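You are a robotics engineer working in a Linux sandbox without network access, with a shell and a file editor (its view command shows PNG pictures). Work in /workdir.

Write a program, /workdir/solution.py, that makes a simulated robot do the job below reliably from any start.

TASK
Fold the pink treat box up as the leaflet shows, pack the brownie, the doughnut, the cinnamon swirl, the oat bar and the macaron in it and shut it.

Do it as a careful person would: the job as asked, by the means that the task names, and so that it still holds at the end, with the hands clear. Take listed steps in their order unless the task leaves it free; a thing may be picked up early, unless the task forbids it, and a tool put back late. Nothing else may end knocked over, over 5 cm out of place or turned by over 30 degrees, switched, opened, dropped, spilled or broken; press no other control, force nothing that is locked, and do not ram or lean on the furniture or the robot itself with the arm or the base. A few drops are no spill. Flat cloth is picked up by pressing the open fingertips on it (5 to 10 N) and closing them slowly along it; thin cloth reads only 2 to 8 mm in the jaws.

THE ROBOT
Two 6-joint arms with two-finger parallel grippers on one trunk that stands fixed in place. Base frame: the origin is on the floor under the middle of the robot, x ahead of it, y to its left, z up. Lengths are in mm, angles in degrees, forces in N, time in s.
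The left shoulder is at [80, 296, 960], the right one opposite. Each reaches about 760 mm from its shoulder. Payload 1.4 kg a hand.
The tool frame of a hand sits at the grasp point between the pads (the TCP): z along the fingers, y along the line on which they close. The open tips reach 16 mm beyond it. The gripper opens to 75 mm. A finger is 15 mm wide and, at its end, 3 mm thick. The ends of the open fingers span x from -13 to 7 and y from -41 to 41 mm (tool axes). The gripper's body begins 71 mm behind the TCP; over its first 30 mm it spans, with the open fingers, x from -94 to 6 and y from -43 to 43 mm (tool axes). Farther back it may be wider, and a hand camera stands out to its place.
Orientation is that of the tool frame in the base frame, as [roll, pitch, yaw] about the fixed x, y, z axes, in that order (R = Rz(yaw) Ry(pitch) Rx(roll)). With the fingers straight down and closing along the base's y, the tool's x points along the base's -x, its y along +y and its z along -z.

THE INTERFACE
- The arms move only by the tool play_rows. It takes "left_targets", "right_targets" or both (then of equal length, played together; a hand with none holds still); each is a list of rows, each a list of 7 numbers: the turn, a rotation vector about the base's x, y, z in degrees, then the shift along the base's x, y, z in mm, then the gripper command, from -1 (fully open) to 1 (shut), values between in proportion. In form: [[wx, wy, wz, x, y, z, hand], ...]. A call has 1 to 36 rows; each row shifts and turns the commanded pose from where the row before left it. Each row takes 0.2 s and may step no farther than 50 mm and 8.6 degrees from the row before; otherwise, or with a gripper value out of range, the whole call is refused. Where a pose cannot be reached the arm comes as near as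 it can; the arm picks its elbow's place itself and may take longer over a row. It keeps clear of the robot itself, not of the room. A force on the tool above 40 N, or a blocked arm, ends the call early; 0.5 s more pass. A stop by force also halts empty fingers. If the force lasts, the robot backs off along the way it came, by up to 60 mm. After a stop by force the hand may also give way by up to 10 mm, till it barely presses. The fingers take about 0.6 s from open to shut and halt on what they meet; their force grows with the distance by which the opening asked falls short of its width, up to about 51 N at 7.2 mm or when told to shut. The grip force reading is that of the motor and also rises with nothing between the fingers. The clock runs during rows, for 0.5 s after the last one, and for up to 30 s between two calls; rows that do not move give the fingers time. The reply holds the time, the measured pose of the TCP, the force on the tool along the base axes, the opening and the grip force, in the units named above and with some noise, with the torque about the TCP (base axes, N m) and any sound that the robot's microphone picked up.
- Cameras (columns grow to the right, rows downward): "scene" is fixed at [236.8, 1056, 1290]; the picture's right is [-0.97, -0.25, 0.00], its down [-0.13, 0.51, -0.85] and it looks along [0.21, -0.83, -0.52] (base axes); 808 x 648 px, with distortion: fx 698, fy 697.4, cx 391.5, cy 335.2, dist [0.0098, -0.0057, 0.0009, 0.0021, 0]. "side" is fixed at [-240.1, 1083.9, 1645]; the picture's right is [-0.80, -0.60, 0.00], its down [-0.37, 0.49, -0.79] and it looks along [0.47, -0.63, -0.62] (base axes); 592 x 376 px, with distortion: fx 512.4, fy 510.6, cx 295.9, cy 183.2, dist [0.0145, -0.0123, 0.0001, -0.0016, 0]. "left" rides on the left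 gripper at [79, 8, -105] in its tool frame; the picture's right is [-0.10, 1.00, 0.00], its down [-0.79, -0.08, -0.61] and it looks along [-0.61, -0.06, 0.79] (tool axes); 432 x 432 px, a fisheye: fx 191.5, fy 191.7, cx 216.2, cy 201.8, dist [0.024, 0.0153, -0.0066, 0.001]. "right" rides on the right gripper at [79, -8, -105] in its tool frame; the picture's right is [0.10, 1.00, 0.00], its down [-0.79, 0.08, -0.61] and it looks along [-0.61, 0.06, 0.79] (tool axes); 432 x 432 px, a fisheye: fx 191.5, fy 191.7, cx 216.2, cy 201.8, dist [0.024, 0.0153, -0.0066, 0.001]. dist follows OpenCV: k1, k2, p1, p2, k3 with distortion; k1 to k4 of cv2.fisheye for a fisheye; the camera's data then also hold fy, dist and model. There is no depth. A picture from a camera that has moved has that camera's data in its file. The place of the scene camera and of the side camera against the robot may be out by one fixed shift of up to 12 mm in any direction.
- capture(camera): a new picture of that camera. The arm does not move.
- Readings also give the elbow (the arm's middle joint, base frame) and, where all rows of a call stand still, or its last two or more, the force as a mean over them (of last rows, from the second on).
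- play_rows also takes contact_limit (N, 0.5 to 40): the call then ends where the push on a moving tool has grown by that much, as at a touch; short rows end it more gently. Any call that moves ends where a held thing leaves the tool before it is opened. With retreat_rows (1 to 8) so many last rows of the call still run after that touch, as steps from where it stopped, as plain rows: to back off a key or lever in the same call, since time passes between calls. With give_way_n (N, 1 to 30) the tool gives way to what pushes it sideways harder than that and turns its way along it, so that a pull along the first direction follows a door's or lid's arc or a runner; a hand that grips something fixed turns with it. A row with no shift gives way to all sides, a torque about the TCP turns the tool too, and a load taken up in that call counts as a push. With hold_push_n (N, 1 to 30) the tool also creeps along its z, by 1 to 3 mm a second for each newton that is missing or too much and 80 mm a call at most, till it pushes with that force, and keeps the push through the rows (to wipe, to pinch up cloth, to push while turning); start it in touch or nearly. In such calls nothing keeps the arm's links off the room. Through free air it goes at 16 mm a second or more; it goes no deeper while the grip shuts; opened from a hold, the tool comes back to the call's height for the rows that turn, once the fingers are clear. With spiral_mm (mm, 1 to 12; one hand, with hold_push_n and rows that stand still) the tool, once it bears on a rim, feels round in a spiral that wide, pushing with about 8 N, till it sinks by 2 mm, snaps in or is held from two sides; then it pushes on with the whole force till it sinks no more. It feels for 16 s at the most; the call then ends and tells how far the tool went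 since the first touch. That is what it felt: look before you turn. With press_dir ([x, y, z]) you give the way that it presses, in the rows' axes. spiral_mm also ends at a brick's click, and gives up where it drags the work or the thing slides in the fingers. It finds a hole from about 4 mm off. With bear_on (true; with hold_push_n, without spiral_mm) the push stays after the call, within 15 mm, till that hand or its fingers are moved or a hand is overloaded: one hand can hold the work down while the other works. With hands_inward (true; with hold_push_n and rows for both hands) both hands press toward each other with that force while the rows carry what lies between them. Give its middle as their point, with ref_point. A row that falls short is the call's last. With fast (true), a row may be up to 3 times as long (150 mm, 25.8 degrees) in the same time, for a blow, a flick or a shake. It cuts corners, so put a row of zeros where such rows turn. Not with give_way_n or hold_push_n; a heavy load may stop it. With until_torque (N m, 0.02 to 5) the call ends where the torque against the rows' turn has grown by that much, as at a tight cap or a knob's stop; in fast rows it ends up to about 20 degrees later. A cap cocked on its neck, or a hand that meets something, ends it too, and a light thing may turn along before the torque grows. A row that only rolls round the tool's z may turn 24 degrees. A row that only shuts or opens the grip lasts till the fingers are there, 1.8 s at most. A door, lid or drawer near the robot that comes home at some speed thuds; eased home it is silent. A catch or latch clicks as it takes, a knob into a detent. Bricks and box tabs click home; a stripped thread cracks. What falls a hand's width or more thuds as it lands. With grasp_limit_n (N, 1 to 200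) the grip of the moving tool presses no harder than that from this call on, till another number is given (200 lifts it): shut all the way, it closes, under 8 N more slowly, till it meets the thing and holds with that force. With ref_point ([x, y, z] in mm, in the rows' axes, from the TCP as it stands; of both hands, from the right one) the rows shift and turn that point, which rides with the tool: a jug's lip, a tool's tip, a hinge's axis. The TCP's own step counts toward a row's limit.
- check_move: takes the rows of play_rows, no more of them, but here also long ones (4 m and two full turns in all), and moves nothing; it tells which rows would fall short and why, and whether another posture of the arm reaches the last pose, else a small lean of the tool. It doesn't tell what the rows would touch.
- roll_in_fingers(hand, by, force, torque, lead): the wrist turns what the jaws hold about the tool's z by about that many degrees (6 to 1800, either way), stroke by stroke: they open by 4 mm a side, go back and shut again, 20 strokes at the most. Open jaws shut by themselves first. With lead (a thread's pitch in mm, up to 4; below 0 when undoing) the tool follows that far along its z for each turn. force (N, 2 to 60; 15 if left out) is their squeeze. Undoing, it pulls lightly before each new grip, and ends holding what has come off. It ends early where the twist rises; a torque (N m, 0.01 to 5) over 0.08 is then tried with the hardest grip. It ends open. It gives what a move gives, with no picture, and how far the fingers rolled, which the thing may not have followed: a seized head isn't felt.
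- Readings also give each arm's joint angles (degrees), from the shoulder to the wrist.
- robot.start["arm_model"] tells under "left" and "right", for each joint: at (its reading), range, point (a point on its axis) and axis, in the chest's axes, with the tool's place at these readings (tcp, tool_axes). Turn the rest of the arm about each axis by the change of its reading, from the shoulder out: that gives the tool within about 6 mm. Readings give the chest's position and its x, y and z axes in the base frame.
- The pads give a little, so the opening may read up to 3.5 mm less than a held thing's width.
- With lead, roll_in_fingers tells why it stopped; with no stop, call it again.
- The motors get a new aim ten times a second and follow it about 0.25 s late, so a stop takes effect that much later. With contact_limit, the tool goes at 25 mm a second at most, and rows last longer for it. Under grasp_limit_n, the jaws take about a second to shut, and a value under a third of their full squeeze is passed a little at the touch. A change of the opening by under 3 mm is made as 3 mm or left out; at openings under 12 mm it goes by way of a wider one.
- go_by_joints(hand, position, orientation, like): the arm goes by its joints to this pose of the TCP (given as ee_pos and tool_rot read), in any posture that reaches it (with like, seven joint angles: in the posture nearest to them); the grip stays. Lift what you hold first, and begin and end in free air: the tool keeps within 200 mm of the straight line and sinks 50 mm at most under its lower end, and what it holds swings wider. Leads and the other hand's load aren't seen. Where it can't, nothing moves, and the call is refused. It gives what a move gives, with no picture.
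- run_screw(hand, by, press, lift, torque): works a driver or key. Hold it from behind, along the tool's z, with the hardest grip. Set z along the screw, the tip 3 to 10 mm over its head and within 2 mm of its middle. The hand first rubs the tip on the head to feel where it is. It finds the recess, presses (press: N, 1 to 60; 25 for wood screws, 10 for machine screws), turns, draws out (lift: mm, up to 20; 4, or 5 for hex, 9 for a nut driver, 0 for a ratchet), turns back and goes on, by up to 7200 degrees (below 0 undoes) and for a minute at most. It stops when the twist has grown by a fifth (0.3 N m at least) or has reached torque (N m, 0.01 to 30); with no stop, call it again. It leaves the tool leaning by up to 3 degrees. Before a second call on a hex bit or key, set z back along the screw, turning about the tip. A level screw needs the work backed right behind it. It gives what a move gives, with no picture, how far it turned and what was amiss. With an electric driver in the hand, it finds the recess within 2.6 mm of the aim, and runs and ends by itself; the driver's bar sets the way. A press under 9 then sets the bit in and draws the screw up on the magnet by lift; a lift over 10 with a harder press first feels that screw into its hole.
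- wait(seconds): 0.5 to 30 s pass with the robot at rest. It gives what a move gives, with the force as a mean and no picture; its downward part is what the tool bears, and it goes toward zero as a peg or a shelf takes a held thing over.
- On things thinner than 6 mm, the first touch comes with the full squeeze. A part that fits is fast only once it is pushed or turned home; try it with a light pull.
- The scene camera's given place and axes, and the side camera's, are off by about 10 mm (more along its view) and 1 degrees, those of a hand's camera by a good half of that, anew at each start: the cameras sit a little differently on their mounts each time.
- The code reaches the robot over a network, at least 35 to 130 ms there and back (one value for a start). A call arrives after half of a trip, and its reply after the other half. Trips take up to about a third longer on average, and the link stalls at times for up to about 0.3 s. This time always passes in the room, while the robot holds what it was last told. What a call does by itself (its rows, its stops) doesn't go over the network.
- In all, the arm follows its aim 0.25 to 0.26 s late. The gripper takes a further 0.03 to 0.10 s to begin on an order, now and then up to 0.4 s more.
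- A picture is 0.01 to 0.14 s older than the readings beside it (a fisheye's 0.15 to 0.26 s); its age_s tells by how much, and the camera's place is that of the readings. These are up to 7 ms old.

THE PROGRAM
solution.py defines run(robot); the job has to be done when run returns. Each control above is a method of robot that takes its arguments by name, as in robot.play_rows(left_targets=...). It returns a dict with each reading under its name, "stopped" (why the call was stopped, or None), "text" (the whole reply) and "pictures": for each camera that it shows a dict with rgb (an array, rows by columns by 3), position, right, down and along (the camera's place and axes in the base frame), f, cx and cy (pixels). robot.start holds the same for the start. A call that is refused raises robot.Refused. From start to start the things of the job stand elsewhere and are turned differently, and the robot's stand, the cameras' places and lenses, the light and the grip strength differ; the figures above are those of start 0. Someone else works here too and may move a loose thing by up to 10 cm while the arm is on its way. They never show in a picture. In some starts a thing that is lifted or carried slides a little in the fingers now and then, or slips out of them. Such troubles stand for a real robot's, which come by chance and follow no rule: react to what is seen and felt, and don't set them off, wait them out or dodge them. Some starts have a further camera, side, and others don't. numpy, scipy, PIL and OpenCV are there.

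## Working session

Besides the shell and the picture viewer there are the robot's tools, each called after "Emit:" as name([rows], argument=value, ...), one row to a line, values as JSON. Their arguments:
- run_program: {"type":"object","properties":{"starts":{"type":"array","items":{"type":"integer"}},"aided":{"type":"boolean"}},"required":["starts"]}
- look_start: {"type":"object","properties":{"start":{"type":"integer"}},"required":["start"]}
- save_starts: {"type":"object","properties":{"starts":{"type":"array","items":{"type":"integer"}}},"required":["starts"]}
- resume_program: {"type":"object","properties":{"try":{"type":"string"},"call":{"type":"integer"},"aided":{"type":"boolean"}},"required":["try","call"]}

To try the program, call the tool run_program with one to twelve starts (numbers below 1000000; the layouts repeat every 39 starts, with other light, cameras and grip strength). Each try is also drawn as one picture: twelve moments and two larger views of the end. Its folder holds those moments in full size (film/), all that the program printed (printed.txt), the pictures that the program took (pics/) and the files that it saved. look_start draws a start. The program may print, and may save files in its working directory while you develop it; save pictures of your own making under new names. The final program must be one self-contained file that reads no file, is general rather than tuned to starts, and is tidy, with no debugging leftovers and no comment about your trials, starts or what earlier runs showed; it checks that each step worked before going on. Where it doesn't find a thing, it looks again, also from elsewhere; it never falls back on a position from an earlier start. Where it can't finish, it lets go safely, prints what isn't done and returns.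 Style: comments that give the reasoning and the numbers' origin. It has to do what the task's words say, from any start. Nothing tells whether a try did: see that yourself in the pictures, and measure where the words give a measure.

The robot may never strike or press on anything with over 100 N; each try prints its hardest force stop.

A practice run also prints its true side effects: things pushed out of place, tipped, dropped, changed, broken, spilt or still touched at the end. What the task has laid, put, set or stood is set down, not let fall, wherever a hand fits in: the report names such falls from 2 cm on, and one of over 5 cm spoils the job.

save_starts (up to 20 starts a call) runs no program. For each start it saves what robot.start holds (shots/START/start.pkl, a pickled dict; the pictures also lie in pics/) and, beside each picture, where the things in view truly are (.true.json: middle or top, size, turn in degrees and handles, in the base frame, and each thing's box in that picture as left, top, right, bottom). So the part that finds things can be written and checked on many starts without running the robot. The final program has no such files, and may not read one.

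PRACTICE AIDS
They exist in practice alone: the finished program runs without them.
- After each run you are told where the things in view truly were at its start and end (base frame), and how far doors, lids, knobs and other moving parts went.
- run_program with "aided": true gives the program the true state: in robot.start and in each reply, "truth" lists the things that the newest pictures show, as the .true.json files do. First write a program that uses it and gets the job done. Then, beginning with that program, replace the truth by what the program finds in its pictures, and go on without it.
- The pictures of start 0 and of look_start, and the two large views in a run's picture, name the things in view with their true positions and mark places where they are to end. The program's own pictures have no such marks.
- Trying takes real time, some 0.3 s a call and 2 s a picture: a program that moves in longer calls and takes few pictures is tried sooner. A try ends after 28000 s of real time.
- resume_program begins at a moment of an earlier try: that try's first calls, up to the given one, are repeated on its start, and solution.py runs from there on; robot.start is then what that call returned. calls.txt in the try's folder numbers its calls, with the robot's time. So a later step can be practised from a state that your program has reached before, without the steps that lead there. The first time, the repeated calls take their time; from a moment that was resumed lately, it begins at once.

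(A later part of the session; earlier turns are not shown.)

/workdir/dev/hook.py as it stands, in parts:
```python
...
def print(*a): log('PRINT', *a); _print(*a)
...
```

```bash
cd /workdir && sed -n 1480,1850p solution.py
```

```text
                                                     (0, 8, -8, 16, -16, 24, 32)):
                out = bearing(T[:3, 3] - MOUNT[arm.side])
                spot = T[:3, 3] - vec(*back * polar(out), 0)
                yield arm, tool_at(hanging(out, lean, out), spot, vec(58, 0, 200))

        arm, target = max(options(), key=lambda option: min(5, Arm.margin(*option)))
        self.go(arm, target, 130)
        if not (self.lost and self.in_box(T[:2, 3])):
            return self.sight(arm)
        self.box.look(arm)
        return self.sight(arm).inside(self.box.pose, self.lost[-1])

    def go(self, arm, target, height):
        for other in self.arms:
            if other is not arm:
                other.park()
        arm.travel(target, OPEN, height)
        arm.anchor()

    def survey(self):
        """Find the board and the missing treats, looking farther afield while there are any.

        The others keep their poses, which may come from a closer look."""
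        def missing():
            return [treat for treat in self.waiting if treat.pose is None]

        for _ in range(3):
            before, sight = self.board, self.look_down(self.board)
            self.board = planar(*sight.search(sight.wood, BOARD, TABLE + BOARD_HEIGHT,
                                              range(0, 180, 4), self.around(before, (380,))), TABLE)
            if apart(self.board, before) < 50:
                break
        near, inside = self.around(self.board, BOARD + 90), self.around(self.box.pose, (90, 75))
        afield = np.r_[self.around(self.board, BOARD + 160), self.around(self.box.pose, (200,))]
        corners = sorted((self.board @ shift(*130 * polar(angle), 0) for angle in range(45, 360, 90)),
                         key=lambda T: T[0, 3])         # what is raked ends up on the near side
        self.update(sight, missing(), near)
        for T, region in [(self.box.pose, inside), *((T, near) for T in corners),
                          *((T, afield) for T in (self.box.pose @ shift(0, -50, 0), *corners))]:
            if missing():
                self.update(self.look_down(T), missing(), region)

    def others(self, treat):
        for other, place in self.packed.items():
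            other.pose = self.box.pose @ place
        return [t for t in (*self.waiting, *self.packed) if t is not treat and t.pose is not None]

    def free_place(self, treat, frame, half, wish, spacing):
        """The pose nearest to a wished (x, y, yaw) at which a treat lies within a rectangle and
        apart from the others.  It is given in the box's frame."""
        steps, choices = np.array(list(itertools.product(*[range(-100, 101, 5)] * 2, [0]))), []
        for yaw in (0, 90):
            T = planar(*wish) @ planar(0, 0, yaw)
            outlines = apply(T, footprint(treat.half, 10)) + steps[:, None]
            room = (half - np.abs(outlines[..., :2])).min(axis=(1, 2))
            for other in self.others(treat):
                room = np.minimum(room, other.distance(apply(frame, outlines)) - spacing)
            cost = norm(steps) + yaw / 2 - 50 * room.clip(None, 0)
            choices.append((cost.min(), shift(*steps[cost.argmin()]) @ T))
        return inv(self.box.pose) @ frame @ min(choices, key=FIRST)[1]

    def slot(self, treat):
        """Its place in the 166 by 126 mm that the wings, the flap and the back ears leave."""
        return self.free_place(treat, self.box.pose @ shift(0, 3, CARD), (83, 63), (*treat.slot, 0), 3)

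    def relay(self, treat):
        """A place on the board from which the left hand can take it over."""
        wish = inv(self.board) @ planar(380, 30, -45)
        return self.free_place(treat, self.board @ shift(0, 0, BOARD_HEIGHT), BOARD - 12,
                               (*wish[:2, 3].clip(45 - BOARD, BOARD - 45), yaw_of(wish)), 25)

    def ease(self, treat, arm, T, gap):
        """How freely a hand comes down to T: its clearance in mm, unless the reach is tighter.

        Card gives way, so the walls may be brushed."""
        margin = reach(arm, T)
        if margin < 2:
            return margin - 12
        hand = apply(T, np.r_[finger(gap, 1), finger(gap, -1)])
        x, y, z = apply(inv(self.box.pose), hand).T
        inward = np.minimum(95 - np.abs(x), 72.5 - np.abs(y - 1.7))
        walls = distance(np.c_[inward if self.in_box(T[:2, 3]) else -10 - inward, z - 57])
        lid = distance(np.c_[np.abs(x) - 100, 120 - y, z - 50 - 0.52 * (y - 79)])   # with its wings
        failures = sum(norm(rotvec(inv(bad) @ T)) < 20 and apart(bad, T) < 25
                       for bad in self.shunned)
        return min(9, margin, walls + 3, lid,
                   *(t.distance(hand) for t in self.others(treat))) - 4 * failures

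    def release(self, treat, arm, grip, goal):
        """The best way to set a held treat down: its ease, and the hand's pose in the box's frame.

        Where the reach asks for it, the treat is set down a little aslant.  Up to a lean of 30
        degrees the camera stays over the walls."""
        out = bearing(apply(self.box.pose, goal[:3, 3]) - MOUNT[arm.side]) - self.box.place[2]
        options = []
        for tilt in (tilt for tilt in (0, 8, 16) if -grip[2, 2] > cos(31 - tilt)):
            T = pose(turn(vec(*polar(out - 90), 0), tilt) @ goal[:3, :3], goal[:3, 3])
            T = shift(0, 0, goal[2, 3] - apply(T, footprint(treat.half))[:, 2].min()) @ T
            # Held, the treat is centred between the fingers, which then barely need to open.
            options += [(self.ease(treat, arm, self.box.pose @ hand, treat.width - 1) - tilt / 8, hand)
                        for hand in T @ treat.turns @ grip]
        return max(options, key=FIRST)

    def plan(self, treat, goal):
        """The best way to move a treat: its ease, the arm, and the grip in the treat's frame."""
        plans = []
        for lean, arm in itertools.product((-8, 0, 7, 14, 22, 30), self.arms):
            # The fingers' lowest corner stays 3.5 mm over what the treat lies on.
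            height = 3.5 + 10 * cos(lean) + 10 * sin(abs(lean))
            grips = treat.turns @ tool_at(hanging(0, lean), height * EZ, GRASP)
            take, grip = max(((self.ease(treat, arm, treat.pose @ grip, treat.opening), grip)
                              for grip in grips), key=FIRST)
            leave = self.release(treat, arm, grip, goal)[0]
            plans.append((min(take, leave) - abs(lean - 15) / 20, arm, grip))
        return max(plans, key=FIRST)

    def rake(self, treat):
        """Draw a treat that is too far to be gripped toward the right arm, with two fingertips.

        They stay 9 mm high: the stretched arm sags by up to 5, and must not hook the board.  A bar
        that lies across is drawn by its nearer end: lengthwise it is gripped 80 mm farther out."""
        arm, out = self.arms[0], bearing(treat.pose[:3, 3] - MOUNT["right"])
        frame = planar(*treat.pose[:2, 3], out, treat.pose[2, 3])
        lying = inv(frame) @ treat.pose
        far = apply(lying, footprint(treat.half))[:, 0].max()
        across = treat.symmetry == 180 and abs(lying[1, 0]) > sin(50)
        side, gap = (-np.copysign(24, lying[0, 0]) * lying[1, 0], 0) if across else (0, 22)

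        def behind(lean, pull, z):
            return frame @ tool_at(hanging(0, lean), (far + 12 + lean / 3 - pull, side, z),
                                   TIP + 7 * EX)

        lean = max(range(0, 61, 5), key=lambda lean: min(5, reach(arm, behind(lean, 0, 9))))
        treat.pose = None
        self.go(arm, behind(lean, 0, 50), 85)
        arm.follow([(behind(lean, *spot), gap) for spot in ((0, 50), (0, 9), (95, 9), (85, 60))],
                   pace=8)

    def aim(self, treat, ease, arm, grip):
        """Bring the hand over a treat, and give the grip unless the plan no longer holds.

        The treat may be moved meanwhile, so the last look is from just over the treats' tops."""
        T = treat.pose @ grip
        self.go(arm, shift(0, 0, 70) @ T, 85)
        for z, treats in ((70, self.waiting), (32, [treat])):
            arm.move(shift(0, 0, z) @ T, pace=15)
            if self.fallen(treat):                  # a wall may hide it now, so go by the box
                lying = inv(self.box.pose) @ treat.pose
                self.box.look(arm)
                treat.pose = self.box.pose @ lying
            elif treat not in self.update(self.sight(arm), treats):
                treat.pose = None
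                self.shunned.append(T)
                return None
            grip = min(treat.turns @ grip, key=lambda grip: norm(rotvec(inv(T) @ treat.pose @ grip)))
            before, T = T, treat.pose @ grip
            if apart(T, before) > 15 or self.ease(treat, arm, T, treat.opening) < min(ease - 3, 1):
                return None
        return grip

    def pick(self, treat, arm, T):
        """Grip a treat and lift it.  Jaws that close further on the way show that it slips."""
        arm.follow([(shift(0, 0, z) @ T, treat.opening) for z in (32, 32, 15, 0, 0)], pace=15)
        arm.move(T, 0, rows=6, squeeze=GENTLE)
        arm.check_grip(treat.name, treat.width - 16, treat.width + 8)
        gap = arm.gap
        for z in (15, 80):
            arm.move(shift(0, 0, z) @ T, pace=15)
            arm.check_grip(treat.name, gap - 3, gap + 3)

    def way_in(self, treat, arm, T):
        """Where on the hand's way to T in the box the held treat is 15 mm past the walls."""
        here, there = (apply(inv(self.box.pose), hand[:3, 3])[:2] for hand in (arm.now, T))
        room = vec(95, 72.5) - max(treat.half) - 15
        inside = here.clip(np.minimum(-room, there), np.maximum(room, there))
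        entry = shift(*self.box.pose[:3, :2] @ (inside - there)) @ T
        return entry if reach(arm, entry) > 2 else T

    def put(self, treat, arm, grip, goal):
        """Carry the held treat over the wall, set it down and see that it lies there.

        It clears the wall even if it has slid down to the fingertips.  Then it goes on only 14 mm
        over the tallest treat, so that it cannot fall far."""
        box, gap = self.box, arm.gap
        on_board = not self.in_box(apply(box.pose, goal[:3, 3]))
        for tries_left in (3, 2, 1, 0):
            ease, release = self.release(treat, arm, grip, goal)
            if ease < -9 or not tries_left:
                raise Stopped("the box has moved")
            T = box.pose @ release
            entry = T if on_board else self.way_in(treat, arm, T)
            arm.travel(shift(0, 0, 42) @ entry, 0, 92, pace=25, squeeze=GENTLE)
            arm.move(shift(0, 0, 42) @ T, pace=20)
            if on_board or box.look(arm) < 20 and reach(arm, box.pose @ release) > 1.5:
                break
        if arm.gap < gap - 10:
            raise Stopped(f"the {treat.name} has slipped")
        T = box.pose @ release
        arm.follow([(shift(0, 0, z) @ T, 0) for z in (42, 12, 5, 0, -1)], pace=15)
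        arm.follow([(T, gap + 9)] * 4 + [(shift(0, 0, 80) @ T, gap + 9)], pace=15)
        sight = Sight(arm)
        if sight.chance["card"][sight.mask(T @ inv(grip), treat.hull) > 0].mean() > 0.55:
            raise Stopped(f"the {treat.name} does not lie in its place")
        return release @ inv(grip)

    def put_back(self, treat, arm, taken):
        """Set a treat that is still held down where it was taken, so that it does not fall."""
        for _ in range(3):
            with suppress(Stopped):
                if arm.opening == 0 and arm.gap > 15:
                    arm.anchor()
                    arm.move(arm.now, squeeze=GENTLE)
                    arm.check_grip(treat.name, 15, OPEN)
                    arm.travel(shift(0, 0, 10) @ taken, 0, 92, pace=20, squeeze=GENTLE)
                    arm.follow([(taken, 0)] * 2 + [(taken, treat.opening)] * 4)

    def move(self, treat, goal):
        """Carry a treat to a pose in the box's frame, and give the pose at which it then lies.

        Gives None, and leaves it alone, if from close by it lies otherwise than was thought."""
        ease, arm, grip = self.plan(treat, goal)
        taken = None
        try:
            grip = self.aim(treat, ease, arm, grip)
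            if grip is None:
                return None
            taken, treat.pose = treat.pose @ grip, None
            self.pick(treat, arm, taken)
            return self.put(treat, arm, grip, goal)
        except MISHAPS:
            self.shunned.append(arm.target)
            if taken is not None:
                self.lost.append(treat)
                self.put_back(treat, arm, taken)
            raise

    def straighten(self, treat):
        """Move a treat that has slipped into the box to its place, if need be and fingers fit."""
        goal, lying = self.slot(treat), inv(self.box.pose) @ treat.pose
        if apart(goal, lying) > 10 and self.lost.count(treat) < 3 and self.plan(treat, goal)[0] > -9:
            return self.move(treat, goal)
        return lying

    def pack_one(self):
        """Pack the first treat that can go straight in; while none can, bring one nearer."""
        for least in [-3] * 7 + [-9] * 2:               # of ease; in the end a tight fit will do
            if any(treat.pose is None for treat in self.waiting):
                self.survey()
            seen = [treat for treat in self.waiting if treat.pose is not None]
            if not seen:
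                raise Stopped(f"the {self.waiting[0].name} is not in sight")
            fallen = next(filter(self.fallen, seen), None)
            ready = fallen or next((t for t in seen if self.plan(t, self.slot(t))[0] > least), None)
            away = {treat: norm((treat.pose[:3, 3] - MOUNT["right"])[:2]) for treat in seen}
            treat, lying = ready or min(seen, key=away.get), None
            if fallen:
                print(f"The {treat.name} has slipped into the box.")
                lying = self.straighten(treat)
            elif ready:
                lying = self.move(treat, self.slot(treat))
            elif self.plan(treat, self.relay(treat))[0] > least:
                self.move(treat, self.relay(treat))
            elif away[treat] > 450 and treat.pose[0, 3] > self.room.edge + 140:
                self.rake(treat)
            if lying is not None:
                self.waiting.remove(treat)
                self.packed[treat] = lying
                return
        raise Stopped(f"the {treat.name} cannot be gripped")


# ------------------------------------------------------------------------------- shutting

class Lid:
    """Shuts the lid.  The left hand pushes it from behind; the right hand first keeps the box
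    from sliding away and then serves as a shoehorn for the flap."""

    HORN = vec(7, 0, 16)            # the corner of the right fingertips that is lowest when canted

    def __init__(self, box, left, right):
        self.box, self.left, self.right = box, left, right
        self.back = Hinge(box, left, (0, 79), 90,
                          [(-20, 150, 70), (-40, 10, 160), (-40, 0, 100), (0, -130, 56)])
        self.front = Hinge(box, right, (-5, 79), -90,
                           [(-45, 160, 35), (5, 190, 76), (-28, 141, 48)], CANTS[4:])

    def pushing(self, angle, r, lean, force=0.0, wall=90.0, off=0.0):
        """The left fingertips on the lid's back, r from its hinge."""
        normal = polar(wall + angle - 90)
        spot = 53.2 * polar(wall) + r * polar(wall + angle) + (CARD + off) * normal + (0, CARD / 2)
        return self.back.at(lean, *spot, TIP, *force * normal[::-1]), 0

    def horn(self, lean, u, z, force=0.0):
        return self.front.at(lean, u, z, self.HORN, 0, force), 0

    def swing_over(self):
        """Raise the lid and hold it 30 degrees short of shut."""
        box, left, right = self.box, self.left, self.right
        wall, angle = box.angles["back wall"], box.angles["lid"]

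        def under(wall, lean, depth, off=0.0):
            """The side of the fingers against the lid's far edge, that far up from their tips."""
            edge = 53.2 * polar(wall) + 149.3 * polar(wall + angle)
            spot = edge - depth * polar(lean + 90) + (finger_thickness(depth) + off) * polar(lean)
            return self.back.at(lean, *spot), 0

        low = wall + angle < 65
        height = 165 if low else 235

        def behind():
            return (under(wall, -20, 40, 40) if low else self.pushing(angle, 115, -40, 0, wall, 30))[0]

        # From behind the lid the camera would see only its shadowed side, so it looks from above.
        box.approach(left, lambda: left.above(behind(), height), 0, height)
        left.travel(behind(), 0, height)
        self.front.approach(-45, 185, 40, self.HORN, 0, 90)
        right.follow([self.horn(-45, 157, 31)])
        box.expect({"back wall": (48, 20, 90), "lid": (35, 0, 70)})     # if it has to be let go
        if low:
            left.follow([under(wall + (75 - wall - angle) * k, -20 - 20 * k, 40 - 10 * k)
                         for k in np.linspace(0, 1, 10)], pace=20)
        left.follow([self.pushing(angle, 115, -40), self.pushing(angle, 70, -40, 1.5)], pace=20)
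        box.pose = box.pose @ shift(0, -6, 0)       # it has slid up to the right hand
        left.follow([self.pushing(a, 70 + 0.7 * a, a / 6 - 40, 2.5 - a / 50)
                     for a in np.linspace(angle + 5, 56, 12)]
                    # Back toward the hinge, to leave room; the crease takes 150 N mm.
                    + [self.pushing(56, r, -30, 150 / r) for r in np.linspace(110, 35, 8)], pace=12)

    def tuck(self):
        """Bend the flap under, and let it slide down the right fingers into the box."""
        box, left, right = self.box, self.left, self.right

        def flap_edge():
            angle = box.angles["back wall"] + box.angles["lid"]
            return ((53.2 * polar(box.angles["back wall"]) + 147.8 * polar(angle)
                     + 44 * polar(angle + box.angles["flap"])) * (-1, 1) + (0, CARD / 2))

        box.expect({"back wall": (88, 84, 90), "lid": (62, 45, 75), "flap": (57, 30, 80)})
        right.follow([self.horn(-45, 225, 45), self.horn(-35, 225, 100)])
        box.look(right)
        right.follow([self.horn(-10, *flap_edge() + (30, 0)), self.horn(5, *flap_edge() + (18, -12))])
        box.look(right)
        # The fingers sink as the flap's edge does, or it would jam against them like a pawl.  They
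        # pass 7 mm over the front wall, and end 9 mm inside it and 12 mm below its top.
        u, z = np.maximum(flap_edge() + (6, -12), 70)
        right.follow([self.horn(5 - 30 * k, u + (141 - u) * k, z + (64 - z) * k ** 0.8, 3.5 * k)
                      for k in np.linspace(0, 1, 16)], pace=6)
        for force in (3.5, 5, 6.5):
            right.follow([self.horn(-25, 141, 64, force)] * 3, pace=6)
            if self.front.where(self.HORN)[0] < 140:
                break
        else:
            raise Stopped("the flap does not bend under")
        right.follow([self.horn(-28, 139, 44, force)] * 3, pace=6)
        left.follow([self.pushing(a, r, -30, 4) for a, r in ((62, 50), (64, 65), (68, 70), (76, 74),
                                                            (83, 78), (83, 78))], pace=3)
        right.follow([self.horn(-35, 155, 70, 1), self.horn(-35, 190, 110)], pace=12)
        right.park()

    def press_home(self):
        left = self.left
        left.follow([self.pushing(a, r, -10, 3) for a, r in ((83, 100), (85, 120), (91, 120))], pace=4)
        left.link.wait(5)                           # the creases set meanwhile
        left.follow([(shift(0, 0, z) @ left.now, 0) for z in (10, 80)], pace=10)
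        left.park()

    def look_from_front(self):
        """From low before the box, a lid that has come up again stands out against the table."""
        self.right.travel(self.horn(-35, 225, 70)[0], 0, 100)
        self.box.look(self.right)
```

```bash
cd /workdir && sed -n 1850,2124p solution.py
```

```text
# -------------------------------------------------------------------------------- the job

# Calibration poses: how far from the arm's foot they are centred, then for each the hand's
# (yaw, lean, toward) and the fingertips' (ahead, left, height).  They spread all joint angles.
LOOKS = {
    "left": (340, [(0, 0, 0, -20, 30, 150), (80, 0, 0, 0, -40, 110), (80, 30, 0, 60, 20, 80),
                   (0, 30, 90, 0, 100, 80), (0, 30, -90, 20, -70, 80), (-70, 20, 180, -20, 50, 90),
                   (-85, 25, 0, 90, 60, 80), (-85, 0, 0, 40, 20, 50)]),
    "right": (420, [(0, 0, 0, 0, -60, 130), (50, 0, 0, 20, -70, 110), (45, 25, -55, 60, -90, 90),
                    (0, 25, 0, 100, -40, 110), (0, 35, 0, 140, 10, 75), (-40, 30, -30, 90, -20, 75),
                    (-50, 25, 70, 50, 10, 90), (-50, 0, 0, 20, 20, 80)])}


class Job:
    """The steps of the job.  Each one raises Stopped unless it is seen to have worked."""

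    def __init__(self, robot):
        self.link = Link(robot)
        self.left, self.right = Arm(self.link, "left"), Arm(self.link, "right")
        self.box = self.room = self.packer = None

    def calibrate(self, arm, box_sigma):
        centre, looks = LOOKS[arm.side]
        azimuth = bearing(self.box.pose[:3, 3] - MOUNT[arm.side])
        frame, shots = planar(*MOUNT[arm.side][:2], azimuth, TABLE) @ shift(centre, 0, 0), []
        arm.anchor()
        for yaw, lean, toward, *spot in looks:
            options = [frame @ tool_at(hanging(k * yaw, k * lean, toward), spot)
                       for k in (1, 0.85, 0.7, 0.5)]
            arm.travel(max(options, key=lambda T: min(5, arm.margin(T))), OPEN)
            self.link.wait(0.5)
            shots.append((self.link.capture(arm.side), arm.read))
        arm.calibration, self.box.pose = calibrate(arm.side, shots, self.box.pose,
                                                   self.box.angles, box_sigma)
        return [view for view, _ in shots]

    def survey(self):
        cameras = list(self.link.robot.start["pictures"])
        place = find_blank([self.link.capture(camera) for camera in cameras])
        if place is None:
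            raise Stopped("the blank is not in sight")
        self.box = Box(self.link, place)
        views = self.calibrate(self.left, (40, 40, 5))
        self.left.park()
        views += [self.box.register(camera) for camera in cameras if camera not in MOUNT]
        self.room = Room([self.left.view(), self.right.view(), *views], self.box.pose)

    def draw_near(self, hinge):
        """Slide the box under a fingertip until the left hand can work at hinge(box)."""
        arm, box = self.left, self.box

        def ease(place):
            return hinge(Box(self.link, planar(*place, TABLE))).ease

        for least in (4, 1, 1, 1):
            if ease(box.place) > least:
                return
            places = [box.place + (x, y, 0) for x in range(-180, 61, 20) for y in range(-80, 161, 20)
                      if box.place[0] + x > self.room.edge + 85]
            cost = self.room.crowding(places, box.angles) + norm(places - box.place) / 15
            goal = places[np.argmin(cost - [3 * ease(place) for place in places])]
            upright = hanging(bearing(box.pose[:3, 3] - MOUNT["left"]))
            R = arm.above(tool_at(upright, apply(box.pose, (0, 30, 0))), 60)[:3, :3]

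            def spot(place, z):
                return tool_at(R, apply(planar(*place, TABLE), (0, 30, z)))

            box.approach(arm, lambda: spot(box.place, 60), 0)
            # 10 N of pressure; the table's friction then takes about 5.5 N to overcome.
            force = vec(*5.5 * polar(bearing(goal - box.place)), -10)
            route = self.room.route(box.place, goal, box.angles)
            arm.follow([(spot(box.place, 8), 0)]
                       + [(loaded("left", spot(box.place, 1), force * EZ), 0)] * 3
                       + [(loaded("left", spot(place, 1), force), 0) for place in route], pace=10)
            arm.follow([(shift(0, 0, z) @ arm.now, 0) for z in (0, 5, 70)])
            box.pose = planar(*goal, TABLE)
            box.look(arm)
        raise Stopped("the blank does not slide")

    def carry(self, goal):
        """Slide the box to a place by the upright panel that the left hand holds."""
        arm, box = self.left, self.box
        grip = inv(box.pose) @ arm.target
        arm.follow([(planar(*place, TABLE) @ grip, 0)
                    for place in self.room.route(box.place, goal, box.angles)])
        box.pose = planar(*goal, TABLE)

    def bring(self, least_y, tolerance=(15, 25, 8), spot=None):
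        """Move the box to its working place by its right side, unless it is there."""
        arm, box = self.left, self.box
        goal = self.room.place(box.angles, least_y, spot)

        def right_side(box):
            return Hinge(box, arm, (96.5, 0), 0, [(0, 0, 30), (0, 0, 70)])

        for slack in (1, 1.5, 2, 3):
            if (np.abs(box.place - goal) / tolerance < slack).all():
                return
            self.right.park()
            self.draw_near(right_side)
            hinge = right_side(box)
            hinge.way_round = max((1, -1), key=lambda way: min(
                arm.margin(planar(*place, TABLE) @ tool_at(hanging(90 * way), (96.5, 0, 30)))
                for place in (box.place, goal)))
            u = 40 * cos(box.angles["right side"])
            hinge.approach(0, u, 70, TIP, 40, 115)
            arm.follow([(hinge.at(0, u, 32), 40), (hinge.at(0, 0, 32), 0)], squeeze=25)
            arm.check_grip("right side", *ONE_LAYER)
            self.carry(goal)
            arm.follow([(hinge.at(0, u, z), 40) for z in (32, 32, 32, 75)], squeeze=200)
            box.look(arm)
        raise Stopped("the box does not come to its working place")

    def fold_flap(self, name, least_y, top, seconds):
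        """Fold a flap from flat.  One that points at the robot is lifted farther out."""
        flap, near = Flap(self.box, self.left, name), name.startswith("left")
        if flap.angle < 18:
            if near:
                self.bring(least_y, (6, 40, 3), flap.edge)
            flap.lift()
        flap.pinch()
        if near:
            self.carry(self.room.place({**self.box.angles, name: 90}, least_y))
        flap.overfold(top, seconds)
        return flap

    def fold_side(self, name):
        if name == "right side":
            self.draw_near(lambda box: Flap(box, self.left, name))
        else:
            self.bring(190)
        self.fold_flap(name, 190, 136, 6)
        self.box.check(name, 65)

    def calibrate_right(self):
        self.bring(190)
        self.left.park()
        self.calibrate(self.right, (0.5, 0.5, 0.1))
        self.right.park()

    def lift_inner_wall(self):
        self.bring(190)
        Flap(self.box, self.left, "inner wall").lift()

    def fold_ear(self, name):
        # The farther out the table's edge keeps the box, the more it has to be before the arm.
        self.bring(190 + 2 * max(0, self.room.edge - 285), (20, 20, 10))
        fold_ear(self.box, self.left, name)
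        self.box.check(name, 60)

    def raise_front(self):
        if self.box.angles["inner wall"] < 12:
            self.lift_inner_wall()
        self.bring(190, (25, 30, 12))
        pin_base(self.box, self.left)
        raise_front_wall(self.box, self.right)
        self.right.park()
        self.left.move(shift(0, 15, 90) @ self.left.now)
        self.box.check("front wall", 25)

    def lock_front(self):
        box, left, right = self.box, self.left, self.right
        if box.angles["wall top"] > 80:             # a hand was stopped only after the click
            return
        self.bring(140)
        pin_base(box, left)
        hinge = Hinge(box, right, (-55, -79), -90, [(-35, 70, 80), (0, 0, 60), (0, 0, 17)], CANTS[3:])
        square = {name: 90 for name in PANELS if name.endswith(("side", "ear", "front wall"))}
        self.link.sounds, sprung = "", None
        try:
            roll_inner_wall(hinge)
            sprung = box.angles, box.ranges
            box.angles, box.ranges = {**box.angles, **square, "wall top": 55, "inner wall": 121}, {}
            left.follow([(shift(*box.pose[:3, :3] @ away) @ left.now, 0)
                         for away in ((0, 0, 8), (0, 25, 80), (65, 25, 80))])
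            for y in (-75, -78, -72, -75):
                if press_wall_top(box, left, 70, y, hinge) and "click" in self.link.sounds:
                    break
        finally:
            if "click" in self.link.sounds:
                box.angles.update({"wall top": 88, "inner wall": 92})
            elif sprung:
                box.angles, box.ranges = sprung
            rise = TABLE + 90 - apply(left.now, TIP)[2]
            left.follow([(shift(0, y, rise) @ left.now, 0) for y in (10, 130)])
            if hinge.where(TIP)[1] < 45:
                let_front_wall_go(hinge)
        right.park()
        if "click" not in self.link.sounds:
            raise Stopped("the tabs have not clicked")

    def fold_lid_part(self, name):
        self.bring(140, (20, 40, 10))
        if name == "flap":
            # Left at about 55 degrees, it keeps clear of the wings, and is tucked in later.
            self.fold_flap(name, 140, 108, 0)
            self.box.check(name, 35)
        else:
            self.fold_flap(name, 140, 125, 2).flatten(160 if name == "right wing" else 150)
            self.box.check(name, 72)

    def raise_back(self):
        self.bring(140, (20, 40, 10))
        crease_back_wall(self.box, self.left)
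        press_wall_top(self.box, self.left, 0, -76)   # each grip on it eases the tabs out a little

    def pack(self):
        self.bring(100, (45, 45, 20) if self.packer else (20, 20, 10))
        self.packer = self.packer or Packer(self.box, self.room, self.left, self.right)
        self.link.food = True
        self.packer.pack_one()

    def shut(self):
        box, lid = self.box, Lid(self.box, self.left, self.right)
        self.right.park()
        if box.angles["lid"] < 10:
            self.bring(100, (40, 40, 15))
        lid.swing_over()
        try:
            lid.tuck()
            lid.press_home()
        finally:
            box.expect({"back wall": (89, 35, 90), "lid": (91, 25, 93), "flap": (88, 30, 90)})
        lid.look_from_front()
        self.right.park()
        box.check("lid", 175 - box.angles["back wall"])

    def steps(self):
        """(what is done, method, arguments), in order."""
        return [("find the blank", self.survey),
                ("fold the right side", self.fold_side, "right side"),
                ("calibrate the right arm", self.calibrate_right),
                ("fold the left side", self.fold_side, "left side"),
                ("lift the inner wall's edge", self.lift_inner_wall),
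                *((f"fold the {where} ear", self.fold_ear, f"{where} ear")
                  for where in ("right front", "left front", "left back", "right back")),
                ("raise the front wall", self.raise_front),
                ("lock the front wall", self.lock_front),
                *((f"fold the lid's {name}", self.fold_lid_part, name)
                  for name in ("flap", "right wing", "left wing")),
                ("raise the back wall", self.raise_back),
                *((f"pack treat {i + 1} of 5", self.pack) for i in range(len(TREATS))),
                ("shut the lid", self.shut)]

    def clear_hands(self):
        for action in (Arm.withdraw, Arm.park):
            for arm in sorted((self.left, self.right), key=lambda a: -a.now[2, 3]):
                try:
                    action(arm)
                except Stopped as why:
                    print(why)

    def attempt(self, what, method, *arguments):
        """Try a step up to four times, and tell whether it has worked."""
        for retry in range(4):
            try:
                if retry and self.room:
                    self.box.search(self.left.view())
                method(*arguments)
                return True
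            except MISHAPS as why:
                print(f"{what}: {why}")
                self.clear_hands()
        return False


def run(robot):
    job = Job(robot)
    steps = job.steps()
    for i, step in enumerate(steps):
        if not job.attempt(*step):
            print("Not done:", ", ".join(what for what, *_ in steps[i:]))
            return
    print("The box is folded, packed and shut.")
```

```bash
cd /workdir && for s in 235 238; do echo "== $s"; grep -n go_by_joints runs/123_start$s/calls.txt | awk '{print $1,$2}' | tr '\n' ';'; echo; done; sed -n 1,3p runs/123_start235/calls.txt; ls runs/123_start235/film; cat tools/lg | head -20
```

```text
== 235
5:5 1.8;53:53 73.9;104:104 158.3;174:174 263.3;311:311 492.3;386:386 635.6;560:560 900.0;597:597 975.8;612:612 999.2;662:662 1076.8;667:667 1081.1;
== 238
5:5 1.8;38:38 53.8;102:102 151.5;192:192 296.1;293:293 461.2;348:348 567.9;371:371 610.9;581:581 950.5;586:586 963.7;
1 0.1 s capture
2 0.3 s capture
3 0.4 s capture
00_0s.png
01_45s.png
02_75s.png
03_133s.png
04_213s.png
05_295s.png
06_467s.png
07_610s.png
08_754s.png
09_937s.png
10_1091s.png
11_1322s.png
#!/bin/bash
# lg run [step [pattern]] : without step, a summary
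cd /workdir/runs; for f in $1*/log.txt; do echo "## ${f%/*}"
if [ -z "$2" ]; then grep -v "^[0-9]*   \|^[0-9]* == \| DONE " $f | cut -c1-150; grep " DONE " $f | tail -1
else awk -v k=$2 '$2=="=="{on=($3==k)} on' $f | grep -v "  t \|withdraw" | grep -E "${3:-.}" | sed 's/^\([0-9]*\)   /\1 /' | cut -c1-150; fi; done
```

```bash
cd /workdir && python3 - <<'E'
import re
for s in (235,238):
    L=[l.split() for l in open(f'runs/123_start{s}/calls.txt')]
    t0=0; out=[]
    for l in L[30:215]:
        t=float(l[1]); k={'play_rows':'p','capture':'C','wait':'w','go_by_joints':'G'}.get(l[3],l[3])
        out.append(f"{l[0]}{k}{t-t0:.1f}" if k!='C' else f"C@{t:.0f}"); t0=t
    print(s,' '.join(out)); print()
E
```

```text
235 C@45 C@46 33w1.2 C@47 35w1.2 C@48 37p4.4 38w1.1 C@54 40p1.6 41w1.0 C@56 43p2.3 44p1.4 45p1.4 46p1.0 47p1.8 48p2.8 49p1.3 50p1.2 51p1.8 52p1.6 53G0.8 54w1.1 C@75 56p2.0 57w1.1 C@78 59p1.6 60w1.0 C@81 62p2.3 63p1.4 64p1.4 65p1.0 66p1.8 67p2.2 68p2.6 69p1.9 70p3.0 71w1.1 C@100 73p3.6 74w1.0 C@104 76p1.3 77w1.1 C@107 79p0.8 80p1.0 81p5.6 82p0.8 83p2.8 84p0.8 85w6.6 86p4.4 87w1.0 C@131 89p2.6 90p5.8 91w1.2 C@140 93p1.6 94w1.0 C@143 96p2.0 97p0.7 98p1.4 99p3.2 100p1.6 101w1.0 C@153 103p4.5 104G0.7 105p4.4 106w1.1 C@164 108p2.5 109w1.1 C@167 111p2.7 112w1.1 C@171 114p4.5 115w1.0 C@177 117p2.9 118w1.1 C@181 120p4.4 121w1.1 C@187 123p3.1 124w1.0 C@191 126p2.3 127w1.1 C@194 129p8.0 130p4.6 131w1.1 C@208 133p1.7 134w1.0 C@211 136p2.0 137p0.7 138p1.3 139p3.3 140p1.5 141w1.1 C@221 143p3.2 144w1.1 C@225 146p1.7 147w1.1 C@228 149p2.1 150p1.0 151p1.2 152p0.8 153p1.5 154p2.2 155p2.0 156p2.3 157w1.0 C@242 159p2.5 160w1.0 C@246 162p1.6 163w1.1 C@249 165p2.2 166p0.9 167p1.2 168p0.9 169p1.6 170p2.7 171p1.2 172p1.8 173p1.4 174G0.8 175w1.1 C@264 177p1.9 178w1.0 C@268 180p1.8 181w1.1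 C@270 183p2.1 184p1.0 185p1.2 186p0.8 187p1.6 188p2.8 189p2.6 190p2.6 191w1.1 C@286 193p2.7 194w1.1 C@290 196p1.4 197w1.0 C@293 199p1.0 200p1.1 201p5.6 202p0.8 203p3.2 204p2.4 205p0.8 206w6.5 207p4.4 208w1.1 C@320 210p5.3 211w1.0 C@326 213p1.6 214w1.1 C@329

238 C@46 C@46 33w1.2 C@48 35w1.1 C@49 37p4.3 38G0.8 39w1.0 C@55 41p1.5 42w1.1 C@57 44p2.3 45p1.3 46p1.4 47p0.9 48p1.8 49p2.3 50p2.1 51p2.7 52w1.2 C@74 54p2.7 55w1.1 C@77 57p1.6 58w1.1 C@80 60p2.3 61p1.3 62p1.4 63p1.0 64p1.7 65p2.6 66p2.3 67p2.2 68p2.9 69w1.1 C@99 71p3.5 72w1.1 C@104 74p1.3 75w1.0 C@106 77p0.8 78p1.0 79p5.6 80p0.7 81p2.8 82p0.8 83w6.6 84p4.0 85w1.0 C@129 87p2.0 88p1.2 89w1.1 C@134 91p1.5 92w1.1 C@136 94p2.1 95p0.8 96p0.8 97p3.1 98p1.9 99w1.0 C@146 101p4.5 102G0.8 103p4.4 104w1.1 C@157 106p2.5 107w1.0 C@161 109p2.6 110w1.1 C@164 112p4.7 113w1.1 C@170 115p2.9 116w1.1 C@174 118p4.5 119w1.0 C@180 121p3.0 122w1.1 C@184 124p2.3 125w1.1 C@187 127p8.2 128p4.3 129w1.1 C@201 131p1.6 132w1.1 C@204 134p1.9 135p0.7 136p1.3 137p3.2 138p1.5 139w1.1 C@214 141p3.2 142w1.0 C@218 144p1.8 145w1.0 C@221 147p2.1 148p1.0 149p1.1 150p0.8 151p1.5 152p2.2 153p2.0 154p2.4 155w1.0 C@235 157p2.4 158w1.1 C@239 160p1.6 161w1.0 C@241 163p2.1 164p1.0 165p1.2 166p0.7 167p1.6 168p2.7 169p2.9 170p2.6 171w1.0 C@257 173p2.7 174w1.1 C@261 176p1.4 177w1.1 C@263 179p1.0 180p0.9 181p1.1 182p5.4 183p0.8 184p3.2 185p2.4 186p0.7 187w6.6 188p4.1 189w1.3 C@291 191p4.4 192G0.8 193w1.1 C@297 195p1.6 196w1.0 C@300 198p2.1 199p0.9 200p1.0 201p0.8 202p1.7 203p2.2 204p2.0 205p2.0 206w1.0 C@314 208p2.3 209w1.0 C@317 211p1.4 212w1.0 C@320 214p2.1 215p1.0
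```

Emit:
run_program(starts=[250,263,242,243,244,245,246,247,248,249,251,252])

```text
start 250: the program ran to its end; ended at 1312 s after 780 calls; force stops 0; side effects: none; picture: runs/124_start250/film.png
truly, at the start (base frame, mm): pink treat box middle [436.0, 225.0, 741.0], turned 3.0 degrees; brownie middle [577.0, -244.0, 766.0], turned 16.0 degrees; pink treat box inside top [436.0, 226.0, 743.0], turned 3.0 degrees; doughnut middle [559.0, -161.0, 763.0], turned 12.0 degrees; cinnamon swirl middle [541.0, -78.0, 763.0], turned 52.0 degrees; oat bar middle [673.0, -199.0, 763.0], turned 99.0 degrees; macaron middle [647.0, -82.0, 764.0], turned 12.0 degrees; pink treat box left front ear middle [319.0, 113.0, 741.0], turned to -0.0 degrees (shut 90.0, open 0.0); pink treat box left side middle [313.0, 218.0, 741.0], turned to -0.0 degrees (shut 90.0, open 0.0); pink treat box front wall middle [442.0, 119.0, 741.0], turned to -0.0 degrees (shut 90.0, open 0.0); pink treat box wall top middle [443.0, 89.0, 741.0], turned to -0.0 degrees (shut 90.0, open 0.0); pink treat box inner wall middle [445.0, 60.0, 741.0], turned to -0.0 degrees (shut 90.0, open 0.0); pink treat box left back ear middle [308.0, 323.0, 741.0], turned to 0.0 degrees (shut 90.0, open 0.0); pink treat box back wall middle [431.0, 330.0, 741.0], turned to -0.0 degrees (shut 90.0, open 0.0); pink treat box right front ear middle [565.0, 126.0, 741.0], turned to -0.0 degrees (shut 90.0, open 0.0); pink treat box right side middle [559.0, 231.0, 741.0], turned to 0.0 degrees (shut 90.0, open 0.0)
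truly, at the end (base frame, mm): pink treat box middle [410.0, 93.0, 741.0], turned -3.0 degrees; brownie middle [365.0, 77.0, 757.0], turned 87.0 degrees; pink treat box inside top [410.0, 95.0, 743.0], turned -3.0 degrees; doughnut middle [366.0, 138.0, 754.0], turned -50.0 degrees; cinnamon swirl middle [461.0, 123.0, 754.0], turned 109.0 degrees; oat bar middle [454.0, 71.0, 754.0], turned -3.0 degrees; macaron middle [415.0, 141.0, 755.0], turned 18.0 degrees; pink treat box left back ear middle [347.0, 172.0, 768.0], turned to 89.5 degrees (shut 90.0, open 0.0); pink treat box back wall middle [414.0, 173.0, 768.0], turned to 87.7 degrees (shut 90.0, open 0.0); pink treat box right back ear middle [481.0, 165.0, 768.0], turned to 89.5 degrees (shut 90.0, open 0.0); pink treat box left lid wing middle [320.0, 102.0, 774.0], turned to 93.7 degrees (shut 90.0, open 0.0); pink treat box lid middle [410.0, 100.0, 794.0], turned to 92.6 degrees (shut 90.0, open 0.0); pink treat box left side middle [313.0, 98.0, 768.0], turned to 89.4 degrees (shut 90.0, open 0.0); pink treat box right lid wing middle [499.0, 92.0, 774.0], turned to 98.2 degrees (shut 90.0, open 0.0); pink treat box right side middle [506.0, 88.0, 768.0], turned to 89.7 degrees (shut 90.0, open 0.0); serving board middle [613.0, -151.0, 746.0], turned 12.0 degrees
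truly, parts that move: pink treat box left front ear turns from 90 (shut) to 0 (open) degrees: -0 at the start, -0.3 to 152.4 on the way, 89.6 at the end; pink treat box left side turns from 90 (shut) to 0 (open) degrees: -0 at the start, -0 to 134.1 on the way, 89.4 at the end; pink treat box front wall turns from 90 (shut) to 0 (open) degrees: -0 at the start, -0.1 to 90.7 on the way, 89.5 at the end; pink treat box wall top turns from 90 (shut) to 0 (open) degrees: -0 at the start, -0 to 92.8 on the way, 88.6 at the end; pink treat box inner wall turns from 90 (shut) to 0 (open) degrees: -0 at the start, -0 to 125.1 on the way, 90.7 at the end; pink treat box left back ear turns from 90 (shut) to 0 (open) degrees: 0 at the start, -0.4 to 151.8 on the way, 89.5 at the end; pink treat box back wall turns from 90 (shut) to 0 (open) degrees: -0 at the start, -0.6 to 90.5 on the way, 87.7 at the end; pink treat box right front ear turns from 90 (shut) to 0 (open) degrees: -0 at the start, -0.8 to 153.1 on the way, 89.6 at the end
The box is folded, packed and shut.

start 263: the program ran to its end; ended at 1332 s after 806 calls; force stops 0; side effects: none; picture: runs/124_start263/film.png
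truly, at the start (base frame, mm): pink treat box middle [403.0, 165.0, 741.0], turned 7.0 degrees; brownie middle [378.0, -80.0, 766.0], turned -90.0 degrees; pink treat box inside top [403.0, 166.0, 743.0], turned 7.0 degrees; doughnut middle [462.0, -85.0, 763.0], turned -94.0 degrees; cinnamon swirl middle [547.0, -91.0, 763.0], turned -54.0 degrees; oat bar middle [394.0, -184.0, 763.0], turned -7.0 degrees; macaron middle [514.0, -192.0, 764.0], turned -94.0 degrees; pink treat box left front ear middle [294.0, 46.0, 741.0], turned to -0.0 degrees (shut 90.0, open 0.0); pink treat box left side middle [281.0, 150.0, 741.0], turned to 0.0 degrees (shut 90.0, open 0.0); pink treat box front wall middle [416.0, 60.0, 741.0], turned to -0.0 degrees (shut 90.0, open 0.0); pink treat box wall top middle [420.0, 30.0, 741.0], turned to -0.0 degrees (shut 90.0, open 0.0); pink treat box inner wall middle [423.0, 1.0, 741.0], turned to -0.0 degrees (shut 90.0, open 0.0); pink treat box left back ear middle [269.0, 254.0, 741.0], turned to 0.0 degrees (shut 90.0, open 0.0); pink treat box back wall middle [391.0, 270.0, 741.0], turned to -0.0 degrees (shut 90.0, open 0.0); pink treat box right front ear middle [538.0, 75.0, 741.0], turned to -0.0 degrees (shut 90.0, open 0.0); pink treat box right side middle [526.0, 179.0, 741.0], turned to 0.0 degrees (shut 90.0, open 0.0)
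truly, at the end (base frame, mm): pink treat box middle [396.0, 79.0, 741.0], turned -2.0 degrees; brownie middle [351.0, 63.0, 757.0], turned -2.0 degrees; pink treat box inside top [396.0, 80.0, 743.0], turned -2.0 degrees; doughnut middle [349.0, 122.0, 754.0], turned -93.0 degrees; cinnamon swirl middle [455.0, 120.0, 754.0], turned -38.0 degrees; oat bar middle [435.0, 58.0, 754.0], turned -2.0 degrees; macaron middle [399.0, 132.0, 755.0], turned -21.0 degrees; pink treat box left back ear middle [331.0, 157.0, 768.0], turned to 89.5 degrees (shut 90.0, open 0.0); pink treat box back wall middle [398.0, 158.0, 768.0], turned to 88.4 degrees (shut 90.0, open 0.0); serving board middle [457.0, -140.0, 746.0], turned -94.0 degrees; pink treat box right back ear middle [466.0, 153.0, 768.0], turned to 89.5 degrees (shut 90.0, open 0.0); pink treat box lid middle [396.0, 85.0, 793.0], turned to 92.4 degrees (shut 90.0, open 0.0); box leaflet middle [694.0, 315.0, 873.0], turned -81.0 degrees; pink treat box left lid wing middle [306.0, 85.0, 773.0], turned to 94.5 degrees (shut 90.0, open 0.0); pink treat box left side middle [299.0, 81.0, 768.0], turned to 89.4 degrees (shut 90.0, open 0.0); pink treat box wall top middle [394.0, 3.0, 795.0], turned to 88.1 degrees (shut 90.0, open 0.0)
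truly, parts that move: pink treat box left front ear turns from 90 (shut) to 0 (open) degrees: -0 at the start, -0.2 to 154 on the way, 89.6 at the end; pink treat box left side turns from 90 (shut) to 0 (open) degrees: 0 at the start, 0 to 134.1 on the way, 89.4 at the end; pink treat box front wall turns from 90 (shut) to 0 (open) degrees: -0 at the start, -0.1 to 91.9 on the way, 89.5 at the end; pink treat box wall top turns from 90 (shut) to 0 (open) degrees: -0 at the start, -0 to 89.5 on the way, 88.1 at the end; pink treat box inner wall turns from 90 (shut) to 0 (open) degrees: -0 at the start, -0 to 124.9 on the way, 91.2 at the end; pink treat box left back ear turns from 90 (shut) to 0 (open) degrees: 0 at the start, -0.6 to 153.1 on the way, 89.5 at the end; pink treat box back wall turns from 90 (shut) to 0 (open) degrees: -0 at the start, -0.4 to 90.5 on the way, 88.4 at the end; pink treat box right front ear turns from 90 (shut) to 0 (open) degrees: -0 at the start, -1.2 to 153.8 on the way, 89.6 at the end
lock the front wall: left arm: row 2 (row 2: the arm would meet the other arm; short by 3.0 mm and 0.0 degrees)
The box is folded, packed and shut.

start 242: the program ran to its end; ended at 1325 s after 815 calls; force stops 4, the hardest at 40 N; side effects: none; picture: runs/124_start242/film.png
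truly, at the start (base frame, mm): pink treat box middle [469.0, 239.0, 741.0], turned 18.0 degrees; brownie middle [440.0, -39.0, 766.0], turned -70.0 degrees; pink treat box inside top [469.0, 240.0, 743.0], turned 18.0 degrees; doughnut middle [521.0, -16.0, 763.0], turned -74.0 degrees; cinnamon swirl middle [603.0, 7.0, 763.0], turned -34.0 degrees; oat bar middle [490.0, -132.0, 763.0], turned 13.0 degrees; macaron middle [605.0, -99.0, 764.0], turned -74.0 degrees; pink treat box left front ear middle [384.0, 101.0, 741.0], turned to -0.0 degrees (shut 90.0, open 0.0); pink treat box left side middle [352.0, 201.0, 741.0], turned to 0.0 degrees (shut 90.0, open 0.0); pink treat box left back ear middle [320.0, 301.0, 741.0], turned to 0.0 degrees (shut 90.0, open 0.0); pink treat box front wall middle [502.0, 138.0, 741.0], turned to -0.0 degrees (shut 90.0, open 0.0); pink treat box wall top middle [511.0, 110.0, 741.0], turned to -0.0 degrees (shut 90.0, open 0.0); pink treat box inner wall middle [520.0, 82.0, 741.0], turned to -0.0 degrees (shut 90.0, open 0.0); pink treat box back wall middle [437.0, 340.0, 741.0], turned to -0.0 degrees (shut 90.0, open 0.0); pink treat box left lid wing middle [298.0, 404.0, 741.0], turned to 0.0 degrees (shut 90.0, open 0.0); serving board middle [534.0, -69.0, 746.0], turned -74.0 degrees
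truly, at the end (base frame, mm): pink treat box middle [414.0, 105.0, 741.0], turned -1.0 degrees; brownie middle [368.0, 83.0, 757.0], turned -1.0 degrees; pink treat box inside top [414.0, 107.0, 743.0], turned -1.0 degrees; doughnut middle [366.0, 147.0, 754.0], turned -59.0 degrees; cinnamon swirl middle [461.0, 139.0, 754.0], turned 30.0 degrees; oat bar middle [451.0, 84.0, 754.0], turned -1.0 degrees; macaron middle [413.0, 152.0, 755.0], turned -1.0 degrees; pink treat box left back ear middle [348.0, 182.0, 768.0], turned to 89.6 degrees (shut 90.0, open 0.0); pink treat box back wall middle [415.0, 184.0, 768.0], turned to 89.9 degrees (shut 90.0, open 0.0); pink treat box right back ear middle [483.0, 179.0, 768.0], turned to 89.6 degrees (shut 90.0, open 0.0); pink treat box left lid wing middle [324.0, 109.0, 771.0], turned to 96.5 degrees (shut 90.0, open 0.0); pink treat box lid middle [414.0, 110.0, 792.0], turned to 92.3 degrees (shut 90.0, open 0.0); pink treat box left side middle [317.0, 107.0, 768.0], turned to 89.5 degrees (shut 90.0, open 0.0); pink treat box right lid wing middle [502.0, 106.0, 772.0], turned to 100.6 degrees (shut 90.0, open 0.0); pink treat box right side middle [510.0, 103.0, 768.0], turned to 89.5 degrees (shut 90.0, open 0.0)
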